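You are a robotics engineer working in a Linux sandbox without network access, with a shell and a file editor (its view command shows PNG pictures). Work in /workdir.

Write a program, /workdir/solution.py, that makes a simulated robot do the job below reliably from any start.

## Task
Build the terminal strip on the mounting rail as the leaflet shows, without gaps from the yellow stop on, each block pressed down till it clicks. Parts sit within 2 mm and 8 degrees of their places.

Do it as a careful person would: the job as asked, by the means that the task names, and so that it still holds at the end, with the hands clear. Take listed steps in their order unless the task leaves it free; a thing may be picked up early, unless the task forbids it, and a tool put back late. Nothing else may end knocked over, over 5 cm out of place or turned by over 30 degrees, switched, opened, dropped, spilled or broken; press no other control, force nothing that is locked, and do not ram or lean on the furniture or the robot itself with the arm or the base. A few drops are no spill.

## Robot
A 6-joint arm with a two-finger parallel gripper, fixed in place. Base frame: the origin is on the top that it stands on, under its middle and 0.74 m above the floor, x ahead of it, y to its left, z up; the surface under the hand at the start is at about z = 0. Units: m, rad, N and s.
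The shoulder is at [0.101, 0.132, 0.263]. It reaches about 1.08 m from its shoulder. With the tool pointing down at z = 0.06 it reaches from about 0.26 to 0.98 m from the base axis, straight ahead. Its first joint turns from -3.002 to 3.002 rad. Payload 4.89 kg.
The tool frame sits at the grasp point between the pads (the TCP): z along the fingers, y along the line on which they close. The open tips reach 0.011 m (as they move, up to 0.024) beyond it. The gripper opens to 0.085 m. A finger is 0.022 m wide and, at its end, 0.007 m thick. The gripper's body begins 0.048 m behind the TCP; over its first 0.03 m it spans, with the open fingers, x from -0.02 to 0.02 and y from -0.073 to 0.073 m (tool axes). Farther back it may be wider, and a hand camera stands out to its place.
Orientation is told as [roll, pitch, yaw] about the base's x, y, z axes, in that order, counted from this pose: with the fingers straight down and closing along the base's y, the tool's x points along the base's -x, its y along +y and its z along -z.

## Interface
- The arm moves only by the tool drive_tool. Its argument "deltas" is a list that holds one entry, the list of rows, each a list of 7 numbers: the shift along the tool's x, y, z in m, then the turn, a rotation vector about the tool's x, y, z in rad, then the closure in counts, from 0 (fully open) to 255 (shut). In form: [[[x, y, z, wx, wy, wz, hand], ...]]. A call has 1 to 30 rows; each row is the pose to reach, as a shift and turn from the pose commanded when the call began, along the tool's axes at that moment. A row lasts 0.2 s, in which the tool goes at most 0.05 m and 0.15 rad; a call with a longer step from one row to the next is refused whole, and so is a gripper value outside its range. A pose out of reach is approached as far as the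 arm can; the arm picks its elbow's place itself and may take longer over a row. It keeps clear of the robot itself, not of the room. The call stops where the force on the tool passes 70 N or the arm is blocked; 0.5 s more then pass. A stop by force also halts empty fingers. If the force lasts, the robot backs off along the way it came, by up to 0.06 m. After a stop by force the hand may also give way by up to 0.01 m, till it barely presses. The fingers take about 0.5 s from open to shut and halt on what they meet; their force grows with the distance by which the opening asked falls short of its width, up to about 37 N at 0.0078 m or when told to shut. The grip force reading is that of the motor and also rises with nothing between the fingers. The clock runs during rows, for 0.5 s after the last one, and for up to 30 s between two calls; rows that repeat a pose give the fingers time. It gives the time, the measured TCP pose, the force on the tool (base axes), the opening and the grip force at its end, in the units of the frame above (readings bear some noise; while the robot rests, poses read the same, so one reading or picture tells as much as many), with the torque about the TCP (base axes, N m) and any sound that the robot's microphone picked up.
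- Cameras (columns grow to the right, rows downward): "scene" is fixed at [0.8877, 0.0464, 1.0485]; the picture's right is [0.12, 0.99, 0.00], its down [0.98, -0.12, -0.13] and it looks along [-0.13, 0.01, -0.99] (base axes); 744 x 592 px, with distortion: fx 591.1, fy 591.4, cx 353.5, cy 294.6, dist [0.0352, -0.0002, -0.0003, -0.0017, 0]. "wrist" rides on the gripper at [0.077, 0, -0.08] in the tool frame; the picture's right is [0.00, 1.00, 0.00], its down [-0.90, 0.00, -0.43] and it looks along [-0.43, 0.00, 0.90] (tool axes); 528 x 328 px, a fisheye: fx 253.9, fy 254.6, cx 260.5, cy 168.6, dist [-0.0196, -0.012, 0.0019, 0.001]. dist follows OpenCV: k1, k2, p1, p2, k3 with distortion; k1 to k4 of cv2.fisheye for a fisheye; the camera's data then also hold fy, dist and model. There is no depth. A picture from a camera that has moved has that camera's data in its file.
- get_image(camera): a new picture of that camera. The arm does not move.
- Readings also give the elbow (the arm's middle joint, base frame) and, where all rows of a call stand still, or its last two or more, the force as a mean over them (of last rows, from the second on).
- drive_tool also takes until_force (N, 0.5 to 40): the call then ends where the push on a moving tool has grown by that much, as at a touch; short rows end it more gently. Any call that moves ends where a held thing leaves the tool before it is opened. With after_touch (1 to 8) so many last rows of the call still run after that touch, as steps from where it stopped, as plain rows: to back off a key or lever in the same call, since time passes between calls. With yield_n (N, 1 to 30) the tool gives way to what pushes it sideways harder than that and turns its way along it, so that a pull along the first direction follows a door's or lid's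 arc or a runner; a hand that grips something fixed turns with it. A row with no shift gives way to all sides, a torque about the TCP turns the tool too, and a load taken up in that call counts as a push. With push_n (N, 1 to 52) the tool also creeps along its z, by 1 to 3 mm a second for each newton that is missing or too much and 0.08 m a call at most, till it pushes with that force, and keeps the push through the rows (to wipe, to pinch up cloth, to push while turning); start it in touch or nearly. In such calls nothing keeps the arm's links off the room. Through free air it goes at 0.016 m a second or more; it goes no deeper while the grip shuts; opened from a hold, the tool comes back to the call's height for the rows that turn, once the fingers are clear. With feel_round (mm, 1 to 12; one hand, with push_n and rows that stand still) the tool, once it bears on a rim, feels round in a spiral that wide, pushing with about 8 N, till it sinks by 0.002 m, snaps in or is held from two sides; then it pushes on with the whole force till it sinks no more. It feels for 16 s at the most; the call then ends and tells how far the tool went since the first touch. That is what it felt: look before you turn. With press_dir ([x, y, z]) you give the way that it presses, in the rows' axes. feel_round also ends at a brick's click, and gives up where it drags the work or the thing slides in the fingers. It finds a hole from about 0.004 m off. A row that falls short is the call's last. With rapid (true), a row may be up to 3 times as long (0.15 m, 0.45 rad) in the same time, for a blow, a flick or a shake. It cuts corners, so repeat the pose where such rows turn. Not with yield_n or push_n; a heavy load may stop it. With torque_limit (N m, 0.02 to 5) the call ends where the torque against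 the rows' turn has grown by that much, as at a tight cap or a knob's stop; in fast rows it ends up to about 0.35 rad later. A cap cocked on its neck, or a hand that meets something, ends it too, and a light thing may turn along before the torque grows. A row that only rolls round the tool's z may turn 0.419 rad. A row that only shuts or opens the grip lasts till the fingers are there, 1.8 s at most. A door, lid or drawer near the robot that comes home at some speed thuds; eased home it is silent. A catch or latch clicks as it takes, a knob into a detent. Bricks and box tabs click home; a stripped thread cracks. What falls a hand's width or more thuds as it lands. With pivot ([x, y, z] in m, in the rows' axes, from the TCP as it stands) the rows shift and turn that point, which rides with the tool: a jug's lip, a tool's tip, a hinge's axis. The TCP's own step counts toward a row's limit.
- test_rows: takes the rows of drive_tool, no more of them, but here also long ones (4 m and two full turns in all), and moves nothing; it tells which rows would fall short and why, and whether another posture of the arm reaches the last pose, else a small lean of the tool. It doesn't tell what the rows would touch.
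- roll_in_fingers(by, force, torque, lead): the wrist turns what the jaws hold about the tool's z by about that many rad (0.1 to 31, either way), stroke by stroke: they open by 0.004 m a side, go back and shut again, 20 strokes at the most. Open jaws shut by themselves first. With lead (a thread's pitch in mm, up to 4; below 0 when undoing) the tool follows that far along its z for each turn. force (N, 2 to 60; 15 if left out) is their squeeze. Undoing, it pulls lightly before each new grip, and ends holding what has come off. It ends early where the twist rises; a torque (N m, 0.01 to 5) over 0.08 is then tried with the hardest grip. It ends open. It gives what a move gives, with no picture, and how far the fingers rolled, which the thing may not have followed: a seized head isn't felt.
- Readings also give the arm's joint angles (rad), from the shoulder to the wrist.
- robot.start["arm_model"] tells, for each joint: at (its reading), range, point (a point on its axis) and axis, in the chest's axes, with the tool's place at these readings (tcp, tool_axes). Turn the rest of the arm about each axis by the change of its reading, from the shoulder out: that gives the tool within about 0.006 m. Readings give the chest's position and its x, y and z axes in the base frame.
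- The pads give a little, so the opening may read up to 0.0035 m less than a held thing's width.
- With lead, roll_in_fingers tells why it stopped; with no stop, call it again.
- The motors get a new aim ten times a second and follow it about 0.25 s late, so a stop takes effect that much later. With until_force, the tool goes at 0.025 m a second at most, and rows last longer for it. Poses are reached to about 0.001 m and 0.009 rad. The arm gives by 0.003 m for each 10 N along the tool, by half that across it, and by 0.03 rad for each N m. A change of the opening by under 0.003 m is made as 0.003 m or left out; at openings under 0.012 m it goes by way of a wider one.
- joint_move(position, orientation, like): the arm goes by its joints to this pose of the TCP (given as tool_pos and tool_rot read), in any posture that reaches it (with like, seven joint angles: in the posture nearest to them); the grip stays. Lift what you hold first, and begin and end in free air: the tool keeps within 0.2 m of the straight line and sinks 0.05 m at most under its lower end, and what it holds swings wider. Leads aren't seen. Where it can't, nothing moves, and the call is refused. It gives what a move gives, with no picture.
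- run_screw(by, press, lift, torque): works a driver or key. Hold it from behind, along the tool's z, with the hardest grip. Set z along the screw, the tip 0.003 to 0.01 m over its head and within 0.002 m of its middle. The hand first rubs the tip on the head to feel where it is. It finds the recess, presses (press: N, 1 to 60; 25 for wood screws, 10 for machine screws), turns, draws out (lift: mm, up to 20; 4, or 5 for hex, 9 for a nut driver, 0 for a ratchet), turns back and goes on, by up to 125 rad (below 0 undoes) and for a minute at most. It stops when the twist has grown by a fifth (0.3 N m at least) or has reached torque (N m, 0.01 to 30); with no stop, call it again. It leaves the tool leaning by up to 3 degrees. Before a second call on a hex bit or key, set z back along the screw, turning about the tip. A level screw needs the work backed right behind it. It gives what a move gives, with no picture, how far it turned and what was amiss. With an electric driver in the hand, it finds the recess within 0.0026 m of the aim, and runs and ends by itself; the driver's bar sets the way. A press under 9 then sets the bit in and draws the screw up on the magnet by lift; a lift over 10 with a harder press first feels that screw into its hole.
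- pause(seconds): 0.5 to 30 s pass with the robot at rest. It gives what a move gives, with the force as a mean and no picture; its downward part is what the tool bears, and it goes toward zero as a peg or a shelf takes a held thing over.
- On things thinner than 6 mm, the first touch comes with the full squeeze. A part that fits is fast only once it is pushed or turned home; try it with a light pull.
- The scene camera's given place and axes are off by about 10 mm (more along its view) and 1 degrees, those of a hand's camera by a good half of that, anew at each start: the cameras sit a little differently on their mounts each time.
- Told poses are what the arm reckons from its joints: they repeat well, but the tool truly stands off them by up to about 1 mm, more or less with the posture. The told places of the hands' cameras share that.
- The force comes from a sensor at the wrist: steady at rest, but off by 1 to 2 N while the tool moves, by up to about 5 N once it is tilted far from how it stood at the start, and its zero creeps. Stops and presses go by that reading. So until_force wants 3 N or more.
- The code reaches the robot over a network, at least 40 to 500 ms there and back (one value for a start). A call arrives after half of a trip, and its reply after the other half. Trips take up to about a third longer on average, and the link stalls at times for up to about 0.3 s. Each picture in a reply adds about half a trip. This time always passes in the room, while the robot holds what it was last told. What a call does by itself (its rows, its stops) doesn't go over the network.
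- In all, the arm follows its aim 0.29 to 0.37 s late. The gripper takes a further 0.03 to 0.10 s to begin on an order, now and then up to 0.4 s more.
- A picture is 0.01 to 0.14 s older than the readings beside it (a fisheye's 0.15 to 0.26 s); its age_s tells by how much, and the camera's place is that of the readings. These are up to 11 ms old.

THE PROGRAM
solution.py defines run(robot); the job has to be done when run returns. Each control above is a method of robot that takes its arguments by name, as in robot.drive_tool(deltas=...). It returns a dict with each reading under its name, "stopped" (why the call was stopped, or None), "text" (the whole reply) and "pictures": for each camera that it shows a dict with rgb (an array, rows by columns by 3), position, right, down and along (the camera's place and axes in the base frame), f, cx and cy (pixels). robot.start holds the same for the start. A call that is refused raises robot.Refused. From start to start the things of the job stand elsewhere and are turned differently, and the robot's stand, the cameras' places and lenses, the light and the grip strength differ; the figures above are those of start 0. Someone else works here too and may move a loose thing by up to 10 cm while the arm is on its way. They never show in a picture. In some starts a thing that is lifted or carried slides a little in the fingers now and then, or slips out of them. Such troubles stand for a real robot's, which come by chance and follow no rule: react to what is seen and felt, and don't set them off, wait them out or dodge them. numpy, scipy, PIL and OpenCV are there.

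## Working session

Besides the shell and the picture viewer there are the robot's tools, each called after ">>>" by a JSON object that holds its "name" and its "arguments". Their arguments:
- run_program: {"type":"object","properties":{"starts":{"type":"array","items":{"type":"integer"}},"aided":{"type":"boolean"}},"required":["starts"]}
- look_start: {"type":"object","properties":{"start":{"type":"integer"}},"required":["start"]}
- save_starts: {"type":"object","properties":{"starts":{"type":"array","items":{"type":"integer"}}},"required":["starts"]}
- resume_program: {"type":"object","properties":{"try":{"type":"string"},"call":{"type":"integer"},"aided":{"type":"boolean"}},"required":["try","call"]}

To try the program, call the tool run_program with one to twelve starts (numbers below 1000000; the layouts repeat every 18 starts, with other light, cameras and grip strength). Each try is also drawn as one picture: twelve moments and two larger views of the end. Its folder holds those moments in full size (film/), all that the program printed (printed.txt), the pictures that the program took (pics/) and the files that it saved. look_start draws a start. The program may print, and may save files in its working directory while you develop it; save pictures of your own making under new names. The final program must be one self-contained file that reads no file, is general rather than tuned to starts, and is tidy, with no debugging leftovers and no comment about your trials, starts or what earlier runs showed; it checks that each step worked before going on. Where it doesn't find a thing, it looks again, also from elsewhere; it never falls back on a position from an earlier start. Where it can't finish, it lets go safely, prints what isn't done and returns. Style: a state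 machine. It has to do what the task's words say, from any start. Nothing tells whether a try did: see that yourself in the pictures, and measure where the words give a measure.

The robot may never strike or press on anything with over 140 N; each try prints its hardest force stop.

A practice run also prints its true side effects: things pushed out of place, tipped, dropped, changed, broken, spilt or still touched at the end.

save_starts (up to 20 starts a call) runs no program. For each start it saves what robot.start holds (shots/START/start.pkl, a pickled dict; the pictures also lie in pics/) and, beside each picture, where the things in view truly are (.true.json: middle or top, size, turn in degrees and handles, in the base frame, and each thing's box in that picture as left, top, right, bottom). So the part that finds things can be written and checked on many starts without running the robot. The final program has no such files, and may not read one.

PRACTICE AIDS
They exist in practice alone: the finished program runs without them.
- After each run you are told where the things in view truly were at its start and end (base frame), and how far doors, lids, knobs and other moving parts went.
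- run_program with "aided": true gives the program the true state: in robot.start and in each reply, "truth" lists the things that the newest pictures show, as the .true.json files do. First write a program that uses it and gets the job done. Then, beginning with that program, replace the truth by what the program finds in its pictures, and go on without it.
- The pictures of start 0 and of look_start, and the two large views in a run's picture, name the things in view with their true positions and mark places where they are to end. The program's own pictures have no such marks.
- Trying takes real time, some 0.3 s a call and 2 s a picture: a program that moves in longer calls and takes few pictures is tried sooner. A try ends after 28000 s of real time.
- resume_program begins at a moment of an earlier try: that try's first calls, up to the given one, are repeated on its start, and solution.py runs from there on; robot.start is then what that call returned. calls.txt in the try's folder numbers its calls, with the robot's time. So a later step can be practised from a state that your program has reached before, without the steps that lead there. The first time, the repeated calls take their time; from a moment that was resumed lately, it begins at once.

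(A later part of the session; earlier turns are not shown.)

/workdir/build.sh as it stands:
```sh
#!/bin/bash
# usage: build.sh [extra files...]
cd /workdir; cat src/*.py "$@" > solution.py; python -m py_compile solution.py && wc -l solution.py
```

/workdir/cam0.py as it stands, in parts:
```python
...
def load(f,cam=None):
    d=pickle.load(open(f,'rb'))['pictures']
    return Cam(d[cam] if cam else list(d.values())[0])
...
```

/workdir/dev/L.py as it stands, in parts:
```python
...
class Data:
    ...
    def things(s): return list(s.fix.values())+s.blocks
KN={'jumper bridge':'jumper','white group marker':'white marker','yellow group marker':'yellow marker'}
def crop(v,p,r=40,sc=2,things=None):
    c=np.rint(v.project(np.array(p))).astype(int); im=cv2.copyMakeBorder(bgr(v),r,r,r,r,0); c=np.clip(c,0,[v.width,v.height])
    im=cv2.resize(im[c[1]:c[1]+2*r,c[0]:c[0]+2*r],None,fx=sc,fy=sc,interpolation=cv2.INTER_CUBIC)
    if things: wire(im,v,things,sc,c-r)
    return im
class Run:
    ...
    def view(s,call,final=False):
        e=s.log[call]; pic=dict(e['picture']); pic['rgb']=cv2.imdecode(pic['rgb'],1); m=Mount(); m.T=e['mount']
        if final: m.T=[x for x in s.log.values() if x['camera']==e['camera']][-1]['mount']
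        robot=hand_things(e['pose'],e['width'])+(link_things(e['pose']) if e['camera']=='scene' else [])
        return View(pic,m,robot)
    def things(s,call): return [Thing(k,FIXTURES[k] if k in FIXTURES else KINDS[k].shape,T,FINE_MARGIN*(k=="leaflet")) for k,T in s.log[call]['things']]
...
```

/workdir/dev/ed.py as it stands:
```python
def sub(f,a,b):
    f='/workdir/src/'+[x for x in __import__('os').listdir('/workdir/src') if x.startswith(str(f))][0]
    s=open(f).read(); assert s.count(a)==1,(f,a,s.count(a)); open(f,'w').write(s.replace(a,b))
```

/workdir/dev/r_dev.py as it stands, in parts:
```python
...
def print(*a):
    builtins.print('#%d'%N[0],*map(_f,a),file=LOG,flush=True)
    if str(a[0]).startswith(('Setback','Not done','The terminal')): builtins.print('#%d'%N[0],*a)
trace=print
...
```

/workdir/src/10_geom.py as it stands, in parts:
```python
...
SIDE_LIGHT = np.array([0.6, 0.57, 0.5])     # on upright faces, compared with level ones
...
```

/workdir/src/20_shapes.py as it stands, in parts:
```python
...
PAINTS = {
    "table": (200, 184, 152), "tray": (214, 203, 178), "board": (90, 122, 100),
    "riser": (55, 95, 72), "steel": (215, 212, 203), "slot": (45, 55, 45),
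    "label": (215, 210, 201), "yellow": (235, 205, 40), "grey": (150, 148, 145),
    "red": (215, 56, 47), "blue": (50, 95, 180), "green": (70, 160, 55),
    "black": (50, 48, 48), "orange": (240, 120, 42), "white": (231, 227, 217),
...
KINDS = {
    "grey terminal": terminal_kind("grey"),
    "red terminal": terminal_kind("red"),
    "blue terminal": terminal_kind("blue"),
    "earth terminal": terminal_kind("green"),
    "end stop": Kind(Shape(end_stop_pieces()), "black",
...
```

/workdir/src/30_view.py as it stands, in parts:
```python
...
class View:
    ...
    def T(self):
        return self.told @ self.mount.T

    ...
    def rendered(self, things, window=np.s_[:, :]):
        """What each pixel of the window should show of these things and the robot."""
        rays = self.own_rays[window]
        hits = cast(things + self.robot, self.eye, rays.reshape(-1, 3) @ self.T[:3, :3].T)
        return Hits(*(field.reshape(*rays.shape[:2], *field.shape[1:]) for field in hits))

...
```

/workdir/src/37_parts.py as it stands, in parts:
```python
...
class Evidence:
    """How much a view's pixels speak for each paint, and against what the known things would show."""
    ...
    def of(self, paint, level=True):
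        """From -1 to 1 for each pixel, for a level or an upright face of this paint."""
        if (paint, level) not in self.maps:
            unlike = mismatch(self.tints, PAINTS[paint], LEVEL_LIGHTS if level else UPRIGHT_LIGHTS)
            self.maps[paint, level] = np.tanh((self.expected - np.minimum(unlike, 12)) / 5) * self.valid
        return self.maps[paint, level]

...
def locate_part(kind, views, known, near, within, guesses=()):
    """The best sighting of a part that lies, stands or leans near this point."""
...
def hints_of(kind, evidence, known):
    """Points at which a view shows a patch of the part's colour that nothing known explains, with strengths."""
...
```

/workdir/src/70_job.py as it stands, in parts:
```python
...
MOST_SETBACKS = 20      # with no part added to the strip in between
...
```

```bash
cd /workdir && grep -h "white" runs/025_start15/log.txt | cut -c1-150 | head -20; cat > dev/t.py <<'E'
import pickle
b=sum((pickle.load(open(f'v/e1{x}.pkl','rb')) for x in 'ab'),[])
for k in sorted({x[2] for x in b}): print(k,sorted((x[7],x[6]) for x in b if x[2]==k and x[4]<4)[:6])
E
python dev/t.py; grep -h "inspect white" runs/02[0-9]*/log.txt | awk '{print $NF"/"$(NF-1)}' | sort -n | head -12 | tr '\n' ' '; echo;  grep -h "plug 14" runs/02[0-9]*/log.txt | awk '{print $NF"/"$(NF-1)}' | sort -n | head -22 | tr '\n' ' '
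```

```text
#37 hint white 0.486 [0.776 0.723 0.014]
#39 glimpse white marker [0.763 0.756 0.023] 3.13e-05 0.251 0.315 []
#41 examined white marker [0.784 0.729 0.022] [-0.138  0.956 -0.26 ] 2.19e-05 0.119 0.189
#41 hint white 0.231 [0.6   0.592 0.025]
#43 glimpse white marker [0.556 0.622 0.029] 3.46e-07 0.0885 0.0573 []
#43 hint white 0.23 [0.423 0.924 0.014]
#45 glimpse white marker [0.386 0.899 0.005] 1.03e-05 0.954 0.0506 []
#45 hint white 0.225 [0.547 0.675 0.025]
#47 glimpse white marker [0.577 0.705 0.046] 1.38e-06 -0.092 0.493 []
#47 hint white 0.18 [0.633 0.621 0.025]
#49 glimpse white marker [0.615 0.633 0.066] 2.06e-06 0.0257 0.227 []
#51 examined white marker [0.632 0.669 0.038] [ 0.449 -0.353 -0.821] 2.95e-06 0.00562 0.134
#53 hint white 0.487 [0.776 0.725 0.014]
#55 glimpse white marker [0.785 0.736 0.018] 5.86e-05 0.658 0.555 []
#57 examined white marker [0.766 0.721 0.014] [-0.001 -0.001  1.   ] 0.000445 0.455 0.884
#507 inspect white marker [-0.088  0.145 -0.005] 0.0103 0.000346 0.931 0.942
#507 plan white marker 9 [ 0.   -6.72 46.85] 0.523 0.523 4.15 [0.565 0.438 0.053] 1
#515    INHAND white group marker [-2.  -0.4  3.1] tilt 1 0
#515 held white marker [-0.043  0.     0.074] 0.238 -0.228 0.306
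#525    TRUTH white group marker [0.564, 0.438, 0.067] 45 0
blue terminal [(0.69, 0.8), (0.71, 0.95), (0.73, 0.89), (0.75, 0.92), (0.76, 0.91), (0.77, 0.81)]
earth terminal [(0.67, 0.75), (0.75, 0.67), (0.77, 0.74), (0.77, 0.92), (0.78, 0.66), (0.78, 0.93)]
end stop [(0.46, 0.69), (0.57, 0.5), (0.59, 0.87), (0.61, 0.85), (0.66, 0.55), (0.66, 0.77)]
grey terminal [(0.46, 0.84), (0.5, 0.81), (0.5, 0.87), (0.57, 0.51), (0.58, 0.49), (0.58, 0.76)]
jumper [(0.57, 0.45), (0.6, 0.77), (0.61, 0.79), (0.62, 0.79), (0.64, 0.57), (0.68, 0.46)]
partition plate [(0.63, 0.97), (0.74, 0.97), (0.78, 0.97), (0.79, 0.95), (0.79, 0.97), (0.8, 0.96)]
red terminal [(0.64, 0.77), (0.64, 0.8), (0.71, 0.73), (0.73, 0.79), (0.73, 0.89), (0.77, 0.79)]
white marker [(0.52, 0.72), (0.52, 0.85), (0.53, 0.55), (0.54, 0.42), (0.55, 0.78), (0.55, 0.86)]
yellow marker [(0.64, 0.94), (0.68, 0.91), (0.68, 0.91), (0.7, 0.92), (0.73, 0.93), (0.75, 0.93)]
0.321/0.468 0.564/0.496 0.605/0.908 0.61/0.793 0.621/0.829 0.628/0.918 0.636/0.816 0.638/0.721 0.666/0.68 0.67/0.875 0.676/0.877 0.679/0.8 
0/0 0.0514/-0.344 0.193/-0.356 0.273/-0.809 0.3/-0.861 0.629/0.644 0.642/0.65 0.735/0.512 0.743/0.602 0.744/0.59 0.745/0.59 0.749/0.653 0.753/0.553 0.76/0.667 0.761/0.565 0.764/0.544 0.766/0.491 0.773/0.599 0.776/0.836 0.784/0.509 0.807/0.595 0.815/0.665 
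```

```bash
cd /workdir && cat > dev/t.py <<'E'
from t_noway import *
R=Run('025_start15'); K='white marker'; sh=KINDS[K].shape; p=np.array([0.766,0.721,0.014]); ims=[]
for a,b in ((39,41),(55,57)):
    views=[R.view(a),R.view(b)]; known=[t for t in R.things(b) if t.kind!=K]
    g=locate_part(K,views[:1],known,np.array([0.776,0.723,0.014]),0.025); print('glimpse',g.thing.middle*1e3,g.thing.T[2,:3],np.array(g[1:])*[1e3,1,1])
    f=locate_part(K,views,known,g.thing.middle,0.02,[g.thing.T])
    print('found',f.thing.middle*1e3,f.thing.T[2,:3],np.array(f[1:])*[1e3,1,1])
    for v in views:
        e=Evidence(v,known,p,0.06)
        m=(np.clip(e.of('white'),-1,1)*127+128).astype(np.uint8); m2=(np.clip(e.of('white',False),-1,1)*127+128).astype(np.uint8)
        h=m.shape[0]//2; cut=lambda x: cv2.cvtColor(cv2.resize(x[max(0,h-45):h+45,max(0,h-45):h+45],(270,270),interpolation=0),cv2.COLOR_GRAY2BGR)
        ims.append(np.vstack([crop(v,p,45,3,[f.thing]),cut(m),cut(m2)]))
cv2.imwrite('v/a.png',np.hstack(ims))
E
python dev/t.py
```

```text
glimpse [768.08 745.97  15.34] [ 0.86  0.38 -0.34] [0.06 0.62 0.57]
found [765.67 721.19  14.52] [-0. -0.  1.] [0.25 0.13 0.86]
glimpse [787.22 738.18  16.65] [ 0.51 -0.09 -0.86] [0.05 0.69 0.55]
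found [766.01 721.11  14.42] [-0. -0.  1.] [0.45 0.45 0.88]
```

View /workdir/v/a.png

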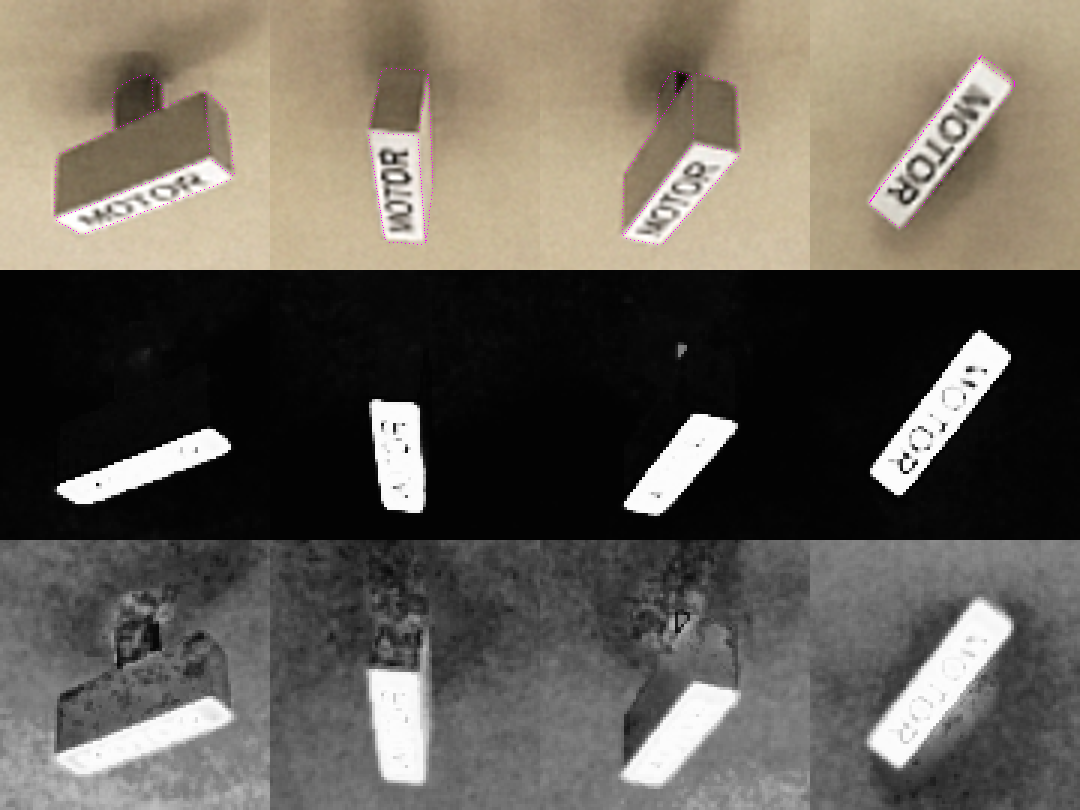

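```bash
cd /workdir && cat dev/t_hint.py | head -30; cat > dev/t.py <<'E'
from t_noway import *
import re
# colour of the white marker's sides, relative to its paint
K='white marker'; sh=KINDS[K].shape; out=[]
for name in sorted(glob.glob('runs/02[589]_*')):
    R=Run(name[5:])
    for l in open(name+'/log.txt'):
        if 'inspect white' in l or 'examined white' in l:
            call=int(l[1:].split()[0]); nxt=[k for k in R.log if k>call]
            th=[t for t in R.things(call if 'inspect' in l else nxt[0]) if t.kind==K]
            if not th or float(l.split()[-1])<0.5: continue
            v=R.view(call); h=v.rendered(th); m=cv2.erode(((h.thing==0)&(h.piece==0)&(np.abs(h.normal[...,2])<0.3)).astype(np.uint8),np.ones((4,4)))>0
            if m.sum()>25: out.append(np.median(v.rgb[m],0)/PAINTS['white'])
out=np.array(out); out=out[np.argsort(out[:,0])]
print(np.c_[out[:,0],out[:,1:]/out[:,:1]].T.round(2))
E
python dev/t.py
```

```text
from L import *
for s in map(int,sys.argv[1:]):
    D=Data(f'../runs/013_start{s}/survey.pkl'); th=D.things(); t0=time.time()
    E=[Evidence(v,th) for v in [D.views[0]]]
    for kind in ('jumper','white marker','yellow marker','grey terminal','end stop'):
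        H=[h for e in E for h in hints_of(kind,e,th)]
        tr=[np.array(t['centre']) for t in D.small if KN[t['name']]==kind]
        out=''
        for sc,p in sorted(H,key=lambda h:-h[0]):
            d=min([np.linalg.norm((p-t)[:2]) for t in tr]+[1]); out+=f' {sc:.2f}'+(f'[{d*1e3:.0f}]' if d<0.025 else '')
        print(s,kind[:6],out,end=' | ')
    print('%.1fs'%(time.time()-t0))
[[0.4  0.44 0.48 0.48 0.49 0.52 0.53 0.53 0.56 0.56 0.58 0.59 0.61 0.63 0.66 0.67 0.71 0.73 0.73 0.75 0.77 0.78 0.79 0.8  0.82 0.84 0.87 0.89 0.9  0.92 0.93
  1.08]
 [0.93 0.96 1.01 0.95 0.92 1.   0.94 0.89 0.94 0.94 0.9  0.93 0.93 0.93 0.94 0.94 0.94 0.94 0.92 0.93 0.94 0.94 0.96 0.97 0.96 0.97 0.98 0.97 0.97 0.98 0.97
  0.98]
 [0.76 0.81 0.93 0.83 0.77 0.9  0.84 0.75 0.82 0.78 0.72 0.78 0.82 0.79 0.82 0.82 0.84 0.81 0.81 0.8  0.82 0.84 0.91 0.92 0.86 0.91 0.91 0.93 0.95 0.96 0.93
  0.96]]
```

```bash
cd /workdir && cat > dev/t_white.py <<'E'
# glimpses and examines of white markers only, plus scene hints for white/grey
from t_noway import *
import re
K='white marker'; G=[];E=[];H=[]
for name in sorted(glob.glob('runs/02[0-9]_*'))[int(sys.argv[2])::2]:
    if not os.path.exists(name+'/views.pkl') or name[5:8] in ('021','023','024','026','027'): continue
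    R=Run(name[5:]); hint=None; n=0
    for line in open(R.dir+'/log.txt'):
        m=re.match(r'#(\d+) (hint|glimpse|examined) white[^\[]*\[([^\]]*)\]',line)
        if not m: continue
        call,p=int(m[1]),np.array(list(map(float,m[3].split())))
        if call>70: break
        if m[2]=='hint':
            hint=p
            if n==0:
                k=[k for k,e in R.log.items() if e['camera']=='scene'][0]; known=[t for t in R.things(call) if t.kind!=K]; ev=Evidence(R.view(k,True),known)
                tr=[t['centre'] for t in R.log[k]['truth'] if KN.get(t['name'])==K]
                hs=hints_of(K,ev,known)
                if tr: H.append((max([s for s,q in hs if np.linalg.norm(q-tr[0])<0.025]+[0]),max([s for s,q in hs if np.linalg.norm(q-tr[0])>=0.025 and np.linalg.norm(q-known[2].middle)<0.5]+[0])))
            n+=1; continue
        known=[t for t in R.things(call) if t.kind!=K]; tr=[t['centre'] for t in R.log[call]['truth'] if KN.get(t['name'])==K]+[np.ones(3)]
        if m[2]=='glimpse': v=R.view(call); s=g=locate_part(K,[v],known,hint,0.025); L_=G
        else: s=locate_part(K,[v,R.view(call)],known,g.thing.middle,0.02,[g.thing.T]); L_=E
        L_.append((name[5:],round(float(np.linalg.norm(s.thing.middle-tr[0])*1e3),1),round(float(s.fill),2),round(float(s.support),2)))
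pickle.dump((G,E,H),open(sys.argv[1],'wb'))
E
cat > dev/t_cmp3.py <<'E'
import pickle,numpy as np,sys
a,b=(pickle.load(open(f'v/w{sys.argv[1]}{x}.pkl','rb')) for x in 'ab'); G,E,H=(x+y for x,y in zip(a,b))
for n,d in (('G',G),('E',E)): print(n,len(d),'bad',[x for x in d if x[1]>3],'low',sorted((x[3],x[2]) for x in d if x[1]<=3)[:4],'lowfill',sorted(x[2] for x in d if x[1]<=3)[:4])
H=np.array(H); print('hint true',np.sort(H[:,0])[:5].round(2),'false',np.sort(H[:,1])[-5:].round(2), 'worse',(H[:,1]>H[:,0]).sum())
E
(python dev/t_white.py v/w0a.pkl 0 & python dev/t_white.py v/w0b.pkl 1; wait); python dev/t_cmp3.py 0
cat > dev/t.py <<'E'
from ed import sub
sub(30,"""UPRIGHT_LIGHTS = ((0.72, 0), (np.array([0.75, 0.71, 0.64]), 0), (SIDE_LIGHT, 0), (0.7 * SIDE_LIGHT, 0), (0.5, 0),
                  (SIDE_LIGHT, 0.08), (SIDE_LIGHT, 0.2))""","""UPRIGHT_LIGHTS = ((0.72, 0), ((0.75, 0.71, 0.64), 0), ((0.75, 0.7, 0.6), 0), (SIDE_LIGHT, 0), ((0.55, 0.5, 0.42), 0),
                  (0.7 * SIDE_LIGHT, 0), (0.5, 0), (SIDE_LIGHT, 0.08), (SIDE_LIGHT, 0.2))""")
E
cp src/30_view.py v/30_view.bak; python dev/t.py; (python dev/t_white.py v/w1a.pkl 0 & python dev/t_white.py v/w1b.pkl 1; wait); python dev/t_cmp3.py 1
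```

```text
G 32 bad [('025_start11', 13.4, 0.75, 0.66), ('025_start15', 25.1, 0.62, 0.57), ('025_start15', 232.4, 0.13, 0.09), ('025_start15', 419.9, 0.95, 0.05), ('025_start15', 201.3, -0.02, 0.33), ('025_start15', 183.2, -0.05, 0.21), ('025_start15', 9.0, 0.57, 0.53), ('028_start36', 4.6, 0.67, 0.78), ('025_start14', 13.8, 0.42, 0.58), ('029_start54', 4.5, 0.86, 0.58)] low [(0.52, 0.81), (0.52, 0.82), (0.52, 0.87), (0.52, 0.89)] lowfill [0.2, 0.44, 0.5, 0.55]
E 29 bad [('025_start15', 143.1, 0.05, 0.16)] low [(0.52, 0.72), (0.52, 0.85), (0.53, 0.54), (0.53, 0.7)] lowfill [0.13, 0.23, 0.32, 0.41]
hint true [0. 0. 0. 0. 0.] false [0.5  0.5  0.51 0.53 0.53] worse 12
G 32 bad [('025_start15', 20.6, 0.5, 0.43), ('025_start15', 231.9, 0.02, 0.1), ('025_start15', 419.6, 0.96, 0.05), ('025_start15', 201.0, -0.02, 0.39), ('025_start15', 183.2, -0.05, 0.21), ('028_start36', 12.1, 0.64, 0.49), ('025_start14', 5.8, 0.53, 0.61), ('029_start54', 4.5, 0.87, 0.59)] low [(0.52, 0.81), (0.52, 0.82), (0.52, 0.87), (0.52, 0.89)] lowfill [0.34, 0.46, 0.55, 0.56]
E 29 bad [('025_start15', 136.9, -0.04, 0.36)] low [(0.52, 0.77), (0.52, 0.85), (0.53, 0.59), (0.53, 0.72)] lowfill [0.44, 0.48, 0.51, 0.51]
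hint true [0. 0. 0. 0. 0.] false [0.49 0.5  0.52 0.54 0.54] worse 12
```

```bash
cd /workdir && cat > dev/t.py <<'E'
from ed import sub
sub(70,"""        while state:
            trace("STATE", state.__name__)
            try:
                state = state()
            except Setback as setback:
                print(f"Setback: {setback}")
                self.setbacks += 1
                self.searched = False
                state = self.recover if self.setbacks <= MOST_SETBACKS else self.give_up
""","""        while state not in (self.finish, self.give_up):
            trace("STATE", state.__name__)
            try:
                state = state()
            except Exception as setback:    # a fit that breaks down also calls for a fresh look
                print(f"Setback: {setback}")
                trace("".join(__import__("traceback").format_exception(setback)) * (not isinstance(setback, Setback)))
                self.setbacks += 1
                self.searched = False
                state = self.recover
            if self.setbacks > MOST_SETBACKS:
                state = self.give_up
        state()
""")
sub(70,"""            return self.choose if self.setbacks <= MOST_SETBACKS else self.give_up
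""","""            return self.choose
""")
E
python dev/t.py; cat >> dev/r_dev.py <<'E'

def _verdict(job, log):
    """errors of the last seen truth against the seats, in the board frame as measured"""
    pass
E
sed -i '$ d' dev/r_dev.py; sed -i '$ d' dev/r_dev.py; sed -i '$ d' dev/r_dev.py; tail -5 dev/r_dev.py; ./build.sh dev/r_dev.py
```

```text
    try: job.run()
    finally:
        pickle.dump(log,open('views.pkl','wb')); print('cpu',time.process_time())
        pickle.dump(job.cell.fixtures['board'].T if 'board' in job.cell.fixtures else None,open('board.pkl','wb'))

2160 solution.py
```

>>> {"name": "run_program", "arguments": {"starts": [63,64,65,66,67,68,69,70,71], "aided": true}}

```text
start 63: the program ran to its end; ended at 623 s after 371 calls; force stops 0; side effects: none; picture: runs/030_start63/film.png
truly, at the start (base frame, m): jumper bridge middle [0.668, 0.66, 0.014], turned 80.0 degrees; white group marker middle [0.865, 0.527, 0.015], turned 107.0 degrees; jumper bridge middle [0.518, 0.449, 0.014], turned 32.0 degrees; yellow group marker middle [0.63, 0.371, 0.013], turned 142.0 degrees; end stop middle [0.787, 0.549, 0.03], turned -133.0 degrees; grey terminal middle [0.727, 0.485, 0.033], turned -133.0 degrees; grey terminal middle [0.686, 0.583, 0.033], turned -133.0 degrees; grey terminal middle [0.523, 0.143, 0.033], turned -108.0 degrees; earth terminal middle [0.757, 0.517, 0.033], turned -133.0 degrees; partition plate middle [0.432, 0.172, 0.037], turned -108.0 degrees; red terminal middle [0.656, 0.55, 0.033], turned -133.0 degrees; red terminal middle [0.536, 0.185, 0.033], turned -108.0 degrees; blue terminal middle [0.697, 0.453, 0.033], turned -133.0 degrees; blue terminal middle [0.509, 0.101, 0.033],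 turned -108.0 degrees; earth terminal middle [0.496, 0.059, 0.033], turned -108.0 degrees; end stop middle [0.418, 0.13, 0.03], turned -108.0 degrees
truly, at the end (base frame, m): jumper bridge middle [0.533, 0.335, 0.072], turned 45.0 degrees; white group marker middle [0.6, 0.402, 0.067], turned 45.0 degrees; jumper bridge middle [0.551, 0.352, 0.072], turned 45.0 degrees; yellow group marker middle [0.512, 0.314, 0.067], turned -134.0 degrees; end stop middle [0.512, 0.314, 0.044], turned -135.0 degrees; grey terminal middle [0.592, 0.394, 0.046], turned -135.0 degrees; grey terminal middle [0.583, 0.385, 0.046], turned -135.0 degrees; grey terminal middle [0.574, 0.377, 0.046], turned -135.0 degrees; earth terminal middle [0.566, 0.368, 0.046], turned -135.0 degrees; partition plate middle [0.56, 0.362, 0.051], turned -135.0 degrees; red terminal middle [0.554, 0.356, 0.046], turned -135.0 degrees; red terminal middle [0.546, 0.348, 0.046], turned -135.0 degrees; blue terminal middle [0.537, 0.339, 0.046], turned -135.0 degrees; blue terminal middle [0.528, 0.331, 0.046], turned -135.0 degrees; earth terminal middle [0.52, 0.322, 0.046], turned -135.0 degrees; end stop middle [0.6, 0.402, 0.044], turned -135.0 degrees
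#371 The terminal strip is built.

start 64: the program ran to its end; ended at 729 s after 373 calls; force stops 0; side effects: none; picture: runs/030_start64/film.png
truly, at the start (base frame, m): jumper bridge middle [0.18, -0.407, 0.014], turned 57.0 degrees; white group marker middle [0.567, -0.332, 0.015], turned 124.0 degrees; jumper bridge middle [0.653, -0.329, 0.014], turned -61.0 degrees; yellow group marker middle [0.928, -0.307, 0.015], turned -86.0 degrees; end stop middle [0.297, -0.446, 0.03], turned -24.0 degrees; grey terminal middle [0.378, -0.481, 0.033], turned -24.0 degrees; grey terminal middle [0.299, -0.551, 0.033], turned -24.0 degrees; grey terminal middle [0.774, -0.285, 0.033], turned -6.0 degrees; earth terminal middle [0.338, -0.464, 0.033], turned -24.0 degrees; partition plate middle [0.764, -0.381, 0.037], turned -6.0 degrees; red terminal middle [0.34, -0.569, 0.033], turned -24.0 degrees; red terminal middle [0.73, -0.281, 0.033], turned -6.0 degrees; blue terminal middle [0.418, -0.499, 0.033], turned -24.0 degrees; blue terminal middle [0.817, -0.29, 0.033], turned -6.0 degrees; earth terminal middle [0.861, -0.294, 0.033], turned -6.0 degrees; end stop middle [0.807, -0.385, 0.03], turned -6.0 degrees
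truly, at the end (base frame, m): jumper bridge middle [0.586, -0.41, 0.072], turned 1.0 degrees; white group marker middle [0.491, -0.41, 0.067], turned -180.0 degrees; jumper bridge middle [0.562, -0.41, 0.072], turned 0.0 degrees; yellow group marker middle [0.616, -0.41, 0.067], turned 180.0 degrees; end stop middle [0.492, -0.41, 0.044], turned 0.0 degrees; grey terminal middle [0.503, -0.41, 0.046], turned 0.0 degrees; grey terminal middle [0.515, -0.41, 0.046], turned 0.0 degrees; grey terminal middle [0.527, -0.41, 0.046], turned 0.0 degrees; earth terminal middle [0.54, -0.41, 0.046], turned 0.0 degrees; partition plate middle [0.548, -0.41, 0.051], turned 0.0 degrees; red terminal middle [0.556, -0.41, 0.046], turned 0.0 degrees; red terminal middle [0.568, -0.41, 0.046], turned 0.0 degrees; blue terminal middle [0.581, -0.41, 0.046], turned -1.0 degrees; blue terminal middle [0.593, -0.41, 0.046], turned 0.0 degrees; earth terminal middle [0.605, -0.41, 0.046], turned 0.0 degrees; end stop middle [0.616, -0.41, 0.044], turned 0.0 degrees
#373 The terminal strip is built.

start 65: the program ran to its end; ended at 643 s after 355 calls; force stops 0; side effects: none; picture: runs/030_start65/film.png
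truly, at the start (base frame, m): jumper bridge middle [0.484, 0.419, 0.014], turned 50.0 degrees; white group marker middle [0.771, 0.663, 0.015], turned -65.0 degrees; jumper bridge middle [0.256, 0.274, 0.014], turned 22.0 degrees; yellow group marker middle [0.599, 0.275, 0.015], turned 81.0 degrees; end stop middle [0.688, 0.64, 0.03], turned -127.0 degrees; grey terminal middle [0.636, 0.57, 0.033], turned -127.0 degrees; grey terminal middle [0.585, 0.662, 0.033], turned -127.0 degrees; grey terminal middle [0.497, 0.083, 0.033], turned -157.0 degrees; earth terminal middle [0.662, 0.605, 0.033], turned -127.0 degrees; partition plate middle [0.46, 0.171, 0.037], turned -157.0 degrees; red terminal middle [0.559, 0.627, 0.033], turned -127.0 degrees; red terminal middle [0.537, 0.1, 0.033], turned -157.0 degrees; blue terminal middle [0.609, 0.535, 0.033], turned -127.0 degrees; blue terminal middle [0.456, 0.065, 0.033], turned -157.0 degrees; earth terminal middle [0.416, 0.048, 0.033], turned -157.0 degrees; end stop middle [0.419, 0.154, 0.03], turned -157.0 degrees
truly, at the end (base frame, m): jumper bridge middle [0.551, 0.352, 0.072], turned 45.0 degrees; white group marker middle [0.6, 0.401, 0.067], turned -135.0 degrees; jumper bridge middle [0.533, 0.335, 0.072], turned 45.0 degrees; yellow group marker middle [0.512, 0.314, 0.067], turned 45.0 degrees; end stop middle [0.6, 0.402, 0.044], turned -135.0 degrees; grey terminal middle [0.592, 0.394, 0.046], turned -135.0 degrees; grey terminal middle [0.583, 0.385, 0.046], turned -135.0 degrees; grey terminal middle [0.575, 0.377, 0.046], turned -135.0 degrees; earth terminal middle [0.566, 0.368, 0.046], turned -135.0 degrees; partition plate middle [0.56, 0.362, 0.051], turned -135.0 degrees; red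 terminal middle [0.554, 0.356, 0.046], turned -135.0 degrees; red terminal middle [0.546, 0.348, 0.046], turned -135.0 degrees; blue terminal middle [0.537, 0.339, 0.046], turned -135.0 degrees; blue terminal middle [0.528, 0.33, 0.046], turned -135.0 degrees; earth terminal middle [0.52, 0.322, 0.046], turned -135.0 degrees; end stop middle [0.512, 0.314, 0.044], turned -135.0 degrees
#355 The terminal strip is built.

start 66: the program ran to its end; ended at 1142 s after 481 calls; force stops 0; side effects: none; picture: runs/030_start66/film.png
truly, at the start (base frame, m): jumper bridge middle [0.496, -0.352, 0.004], turned -139.0 degrees; white group marker middle [0.573, -0.458, 0.015], turned -170.0 degrees; jumper bridge middle [1.036, -0.228, 0.014], turned 20.0 degrees; yellow group marker middle [0.541, -0.282, 0.013], turned 26.0 degrees; end stop middle [0.3, -0.284, 0.03], turned -5.0 degrees; grey terminal middle [0.387, -0.291, 0.033], turned -5.0 degrees; grey terminal middle [0.336, -0.383, 0.033], turned -5.0 degrees; grey terminal middle [0.872, -0.172, 0.033], turned 3.0 degrees; earth terminal middle [0.344, -0.288, 0.033], turned -5.0 degrees; partition plate middle [0.877, -0.267, 0.037], turned 3.0 degrees; red terminal middle [0.38, -0.387, 0.033], turned -5.0 degrees; red terminal middle [0.828, -0.174, 0.033], turned 3.0 degrees; blue terminal middle [0.431, -0.295, 0.033], turned -5.0 degrees; blue terminal middle [0.916, -0.169, 0.033], turned 3.0 degrees; earth terminal middle [0.96, -0.167, 0.033], turned 3.0 degrees; end stop middle [0.921, -0.265, 0.03], turned 3.0 degrees
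truly, at the end (base frame, m): jumper bridge middle [0.686, -0.31, 0.072], turned 0.0 degrees; white group marker middle [0.592, -0.31, 0.067], turned -180.0 degrees; jumper bridge middle [0.662, -0.31, 0.072], turned 0.0 degrees; yellow group marker middle [0.716, -0.31, 0.067], turned 0.0 degrees; end stop middle [0.716, -0.31, 0.044], turned 0.0 degrees; grey terminal middle [0.603, -0.31, 0.046], turned 0.0 degrees; grey terminal middle [0.627, -0.31, 0.046], turned 1.0 degrees; grey terminal middle [0.615, -0.31, 0.046], turned 0.0 degrees; earth terminal middle [0.64, -0.31, 0.046], turned 0.0 degrees; partition plate middle [0.648, -0.31, 0.052], turned 0.0 degrees; red terminal middle [0.668, -0.31, 0.046], turned 0.0 degrees; red terminal middle [0.656, -0.31, 0.046], turned 0.0 degrees; blue terminal middle [0.68, -0.31, 0.046], turned 0.0 degrees; blue terminal middle [0.693, -0.31, 0.046], turned 0.0 degrees; earth terminal middle [0.705, -0.31, 0.046], turned 0.0 degrees; end stop middle [0.592, -0.31, 0.044], turned 0.0 degrees
#333 Setback: the move was stopped: stopped in row 9: the held thing left the tool; the commanded pose is now the measured one
#428 Setback: the yellow marker is not between the jaws
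#440 Setback: the yellow marker is not between the jaws
#481 The terminal strip is built.

start 67: the program ran to its end; ended at 731 s after 397 calls; force stops 0; side effects: none; picture: runs/030_start67/film.png
truly, at the start (base frame, m): jumper bridge middle [0.881, -0.265, 0.014], turned -52.0 degrees; white group marker middle [0.848, -0.445, 0.013], turned 114.0 degrees; jumper bridge middle [0.499, -0.375, 0.022], turned 113.0 degrees; yellow group marker middle [0.509, -0.427, 0.015], turned 135.0 degrees; end stop middle [0.807, -0.509, 0.03], turned 159.0 degrees; grey terminal middle [0.725, -0.478, 0.033], turned 159.0 degrees; grey terminal middle [0.8, -0.404, 0.033], turned 159.0 degrees; grey terminal middle [0.239, -0.476, 0.033], turned 146.0 degrees; earth terminal middle [0.766, -0.494, 0.033], turned 159.0 degrees; partition plate middle [0.293, -0.397, 0.037], turned 146.0 degrees; red terminal middle [0.759, -0.388, 0.033], turned 159.0 degrees; red terminal middle [0.276, -0.501, 0.033], turned 146.0 degrees; blue terminal middle [0.684, -0.462, 0.033], turned 159.0 degrees; blue terminal middle [0.203, -0.451, 0.033], turned 146.0 degrees; earth terminal middle [0.167, -0.426, 0.033], turned 146.0 degrees; end stop middle [0.257, -0.372, 0.03], turned 146.0 degrees
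truly, at the end (base frame, m): jumper bridge middle [0.488, -0.34, 0.072], turned -180.0 degrees; white group marker middle [0.558, -0.34, 0.067], turned -179.0 degrees; jumper bridge middle [0.464, -0.34, 0.072], turned 180.0 degrees; yellow group marker middle [0.434, -0.34, 0.067], turned 180.0 degrees; end stop middle [0.558, -0.34, 0.044], turned -180.0 degrees; grey terminal middle [0.547, -0.34, 0.046], turned -180.0 degrees; grey terminal middle [0.523, -0.34, 0.046], turned -179.0 degrees; grey terminal middle [0.535, -0.34, 0.046], turned -179.0 degrees; earth terminal middle [0.51, -0.34, 0.046], turned -180.0 degrees; partition plate middle [0.502, -0.34, 0.051], turned -180.0 degrees; red terminal middle [0.482, -0.34, 0.046], turned -180.0 degrees; red terminal middle [0.494, -0.34, 0.046], turned -180.0 degrees; blue terminal middle [0.457, -0.34, 0.046], turned 180.0 degrees; blue terminal middle [0.469, -0.34, 0.046], turned 180.0 degrees; earth terminal middle [0.445, -0.34, 0.046], turned 180.0 degrees; end stop middle [0.434, -0.34, 0.044], turned -180.0 degrees
#262 Setback: the earth terminal is not between the jaws
#397 The terminal strip is built.

start 68: the program ran to its end; ended at 690 s after 374 calls; force stops 0; side effects: none; picture: runs/030_start68/film.png
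truly, at the start (base frame, m): jumper bridge middle [0.634, 0.38, 0.022], turned 12.0 degrees; white group marker middle [0.428, 0.381, 0.015], turned -29.0 degrees; jumper bridge middle [0.448, 0.342, 0.014], turned -25.0 degrees; yellow group marker middle [0.452, 0.288, 0.015], turned 105.0 degrees; end stop middle [0.91, 0.481, 0.03], turned -140.0 degrees; grey terminal middle [0.842, 0.424, 0.033], turned -140.0 degrees; grey terminal middle [0.814, 0.526, 0.033], turned -140.0 degrees; grey terminal middle [0.419, 0.171, 0.033], turned -123.0 degrees; earth terminal middle [0.876, 0.452, 0.033], turned -140.0 degrees; partition plate middle [0.338, 0.222, 0.037], turned -123.0 degrees; red terminal middle [0.78, 0.497, 0.033], turned -140.0 degrees; red terminal middle [0.443, 0.208, 0.033], turned -123.0 degrees; blue terminal middle [0.809, 0.396, 0.033], turned -140.0 degrees; blue terminal middle [0.396, 0.134, 0.033], turned -123.0 degrees; earth terminal middle [0.372, 0.096, 0.033], turned -123.0 degrees; end stop middle [0.315, 0.185, 0.03], turned -123.0 degrees
truly, at the end (base frame, m): jumper bridge middle [0.551, 0.352, 0.072], turned 46.0 degrees; white group marker middle [0.6, 0.402, 0.067], turned 45.0 degrees; jumper bridge middle [0.533, 0.335, 0.072], turned 46.0 degrees; yellow group marker middle [0.512, 0.314, 0.067], turned 45.0 degrees; end stop middle [0.512, 0.314, 0.044], turned -135.0 degrees; grey terminal middle [0.592, 0.394, 0.046], turned -134.0 degrees; grey terminal middle [0.574, 0.377, 0.046], turned -135.0 degrees; grey terminal middle [0.583, 0.385, 0.046], turned -135.0 degrees; earth terminal middle [0.52, 0.322, 0.046], turned -135.0 degrees; partition plate middle [0.56, 0.362, 0.051], turned -135.0 degrees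; red terminal middle [0.554, 0.356, 0.046], turned -134.0 degrees; red terminal middle [0.546, 0.348, 0.046], turned -134.0 degrees; blue terminal middle [0.537, 0.339, 0.046], turned -134.0 degrees; blue terminal middle [0.528, 0.331, 0.046], turned -134.0 degrees; earth terminal middle [0.566, 0.368, 0.046], turned 45.0 degrees; end stop middle [0.6, 0.402, 0.044], turned -135.0 degrees
#374 The terminal strip is built.

start 69: the program ran to its end; ended at 788 s after 415 calls; force stops 0; side effects: none; picture: runs/030_start69/film.png
truly, at the start (base frame, m): jumper bridge middle [0.468, 0.484, 0.014], turned -35.0 degrees; white group marker middle [0.766, 0.721, 0.015], turned 112.0 degrees; jumper bridge middle [0.47, 0.378, 0.022], turned 42.0 degrees; yellow group marker middle [0.382, 0.459, 0.015], turned -72.0 degrees; end stop middle [0.658, 0.633, 0.03], turned -148.0 degrees; grey terminal middle [0.583, 0.586, 0.033], turned -148.0 degrees; grey terminal middle [0.569, 0.69, 0.033], turned -148.0 degrees; grey terminal middle [0.443, 0.169, 0.033], turned -129.0 degrees; earth terminal middle [0.62, 0.609, 0.033], turned -148.0 degrees; partition plate middle [0.369, 0.229, 0.037], turned -129.0 degrees; red terminal middle [0.532, 0.667, 0.033], turned -148.0 degrees; red terminal middle [0.471, 0.203, 0.033], turned -129.0 degrees; blue terminal middle [0.546, 0.562, 0.033], turned -148.0 degrees; blue terminal middle [0.416, 0.135, 0.033], turned -129.0 degrees; earth terminal middle [0.388, 0.1, 0.033], turned -129.0 degrees; end stop middle [0.341, 0.195, 0.03], turned -129.0 degrees
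truly, at the end (base frame, m): jumper bridge middle [0.498, 0.37, 0.072], turned -135.0 degrees; white group marker middle [0.564, 0.438, 0.067], turned 45.0 degrees; jumper bridge middle [0.515, 0.388, 0.072], turned 44.0 degrees; yellow group marker middle [0.476, 0.35, 0.067], turned -135.0 degrees; end stop middle [0.564, 0.437, 0.044], turned -135.0 degrees; grey terminal middle [0.556, 0.429, 0.046], turned -135.0 degrees; grey terminal middle [0.548, 0.421, 0.046], turned -135.0 degrees; grey terminal middle [0.539, 0.412, 0.046], turned -135.0 degrees; earth terminal middle [0.53, 0.403, 0.046], turned -135.0 degrees; partition plate middle [0.525, 0.398, 0.051], turned -135.0 degrees; red terminal middle [0.51, 0.383, 0.046], turned -135.0 degrees; red terminal middle [0.519, 0.392, 0.046], turned -135.0 degrees; blue terminal middle [0.502, 0.375, 0.046], turned -135.0 degrees; blue terminal middle [0.493, 0.366, 0.046], turned -135.0 degrees; earth terminal middle [0.484, 0.357, 0.046], turned -135.0 degrees; end stop middle [0.476, 0.349, 0.044], turned -135.0 degrees
#247 Setback: the move was stopped: stopped in row 8: the held thing left the tool; the commanded pose is now the measured one
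#270 Setback: the blue terminal is not where it was
#415 The terminal strip is built.

start 70: the program ran to its end; ended at 827 s after 400 calls; force stops 0; side effects: none; picture: runs/030_start70/film.png
truly, at the start (base frame, m): jumper bridge middle [0.713, 0.687, 0.014], turned 1.0 degrees; white group marker middle [0.644, 0.322, 0.005], turned 133.0 degrees; jumper bridge middle [0.593, 0.133, 0.014], turned 170.0 degrees; yellow group marker middle [0.266, 0.283, 0.015], turned 64.0 degrees; end stop middle [0.834, 0.505, 0.03], turned -151.0 degrees; grey terminal middle [0.757, 0.462, 0.033], turned -151.0 degrees; grey terminal middle [0.748, 0.567, 0.033], turned -151.0 degrees; grey terminal middle [0.527, 0.125, 0.033], turned -120.0 degrees; earth terminal middle [0.795, 0.483, 0.033], turned -151.0 degrees; partition plate middle [0.444, 0.174, 0.037], turned -120.0 degrees; red terminal middle [0.71, 0.546, 0.033], turned -151.0 degrees; red terminal middle [0.549, 0.163, 0.033], turned -120.0 degrees; blue terminal middle [0.719, 0.44, 0.033], turned -151.0 degrees; blue terminal middle [0.504, 0.088, 0.033], turned -120.0 degrees; earth terminal middle [0.482, 0.05, 0.033], turned -120.0 degrees; end stop middle [0.422, 0.136, 0.03], turned -120.0 degrees
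truly, at the end (base frame, m): jumper bridge middle [0.533, 0.335, 0.072], turned 45.0 degrees; white group marker middle [0.6, 0.402, 0.067], turned -135.0 degrees; jumper bridge middle [0.551, 0.352, 0.072], turned -135.0 degrees; yellow group marker middle [0.512, 0.314, 0.067], turned 45.0 degrees; end stop middle [0.512, 0.314, 0.044], turned -135.0 degrees; grey terminal middle [0.592, 0.394, 0.046], turned -135.0 degrees; grey terminal middle [0.583, 0.385, 0.046], turned -135.0 degrees; grey terminal middle [0.575, 0.377, 0.046], turned -135.0 degrees; earth terminal middle [0.566, 0.368, 0.046], turned -135.0 degrees; partition plate middle [0.56, 0.362, 0.051], turned -135.0 degrees; red terminal middle [0.554, 0.356, 0.046], turned -135.0 degrees; red terminal middle [0.546, 0.348, 0.046], turned -135.0 degrees; blue terminal middle [0.537, 0.339, 0.046], turned -135.0 degrees; blue terminal middle [0.528, 0.33, 0.046], turned -135.0 degrees; earth terminal middle [0.52, 0.322, 0.046], turned -135.0 degrees; end stop middle [0.6, 0.402, 0.044], turned -135.0 degrees
#220 Setback: the blue terminal is not between the jaws
#400 The terminal strip is built.

start 71: the program ran to its end; ended at 884 s after 450 calls; force stops 0; side effects: none; picture: runs/030_start71/film.png
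truly, at the start (base frame, m): jumper bridge middle [0.472, 0.129, 0.011], turned -15.0 degrees; white group marker middle [0.675, 0.027, 0.015], turned -9.0 degrees; jumper bridge middle [0.601, -0.247, 0.014], turned 91.0 degrees; yellow group marker middle [0.546, -0.22, 0.015], turned -11.0 degrees; end stop middle [0.513, 0.09, 0.03], turned -39.0 degrees; grey terminal middle [0.581, 0.034, 0.033], turned -39.0 degrees; grey terminal middle [0.487, -0.012, 0.033], turned -39.0 degrees; grey terminal middle [0.927, -0.253, 0.033], turned -33.0 degrees; earth terminal middle [0.547, 0.062, 0.033], turned -39.0 degrees; partition plate middle [0.874, -0.333, 0.037], turned -33.0 degrees; red terminal middle [0.521, -0.04, 0.033], turned -39.0 degrees; red terminal middle [0.89, -0.229, 0.033], turned -33.0 degrees; blue terminal middle [0.615, 0.006, 0.033], turned -39.0 degrees; blue terminal middle [0.964, -0.276, 0.033], turned -33.0 degrees; earth terminal middle [1.0, -0.3, 0.033], turned -33.0 degrees; end stop middle [0.911, -0.357, 0.03], turned -33.0 degrees
truly, at the end (base frame, m): jumper bridge middle [0.691, -0.21, 0.072], turned -45.0 degrees; white group marker middle [0.624, -0.142, 0.067], turned -45.0 degrees; jumper bridge middle [0.674, -0.192, 0.072], turned 135.0 degrees; yellow group marker middle [0.712, -0.23, 0.067], turned 136.0 degrees; end stop middle [0.624, -0.143, 0.044], turned -45.0 degrees; grey terminal middle [0.64, -0.159, 0.046], turned -45.0 degrees; grey terminal middle [0.632, -0.15, 0.046], turned -46.0 degrees; grey terminal middle [0.649, -0.168, 0.046], turned 135.0 degrees; earth terminal middle [0.657, -0.176, 0.046], turned -45.0 degrees; partition plate middle [0.663, -0.182, 0.051], turned -46.0 degrees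; red terminal middle [0.669, -0.188, 0.046], turned -45.0 degrees; red terminal middle [0.678, -0.197, 0.046], turned -45.0 degrees; blue terminal middle [0.686, -0.205, 0.046], turned -45.0 degrees; blue terminal middle [0.695, -0.214, 0.046], turned -46.0 degrees; earth terminal middle [0.704, -0.222, 0.046], turned 135.0 degrees; end stop middle [0.712, -0.23, 0.044], turned 135.0 degrees
#360 Setback: the move was stopped: stopped in row 4: the held thing left the tool; the commanded pose is now the measured one
#397 Setback: the yellow marker is not where it was
#423 Setback: the yellow marker is not between the jaws
#450 The terminal strip is built.
```

```bash
cd /workdir && ls && cat final.sh build.sh && wc -l src/*.py && ls tries 2>/dev/null | tail -5; ls -d */ | head -30
```

```text
__pycache__
base0.py
base1.py
build.sh
cam0.py
dev
final.sh
mont.py
pics
runs
shots
solution.py
src
start0
t1.py
v
#!/bin/bash
cd /workdir; cat src/*.py | grep -v '^\s*trace(' > solution.py; python -m py_compile solution.py && wc -l solution.py
#!/bin/bash
# usage: build.sh [extra files...]
cd /workdir; cat src/*.py "$@" > solution.py; python -m py_compile solution.py && wc -l solution.py
    22 src/00_head.py
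   244 src/10_geom.py
   186 src/20_shapes.py
   235 src/30_view.py
   131 src/35_fit.py
   238 src/37_parts.py
   175 src/40_arm.py
    72 src/45_route.py
   187 src/50_grips.py
   230 src/60_cell.py
   395 src/70_job.py
  2115 total
__pycache__/
dev/
pics/
runs/
shots/
src/
start0/
v/
```

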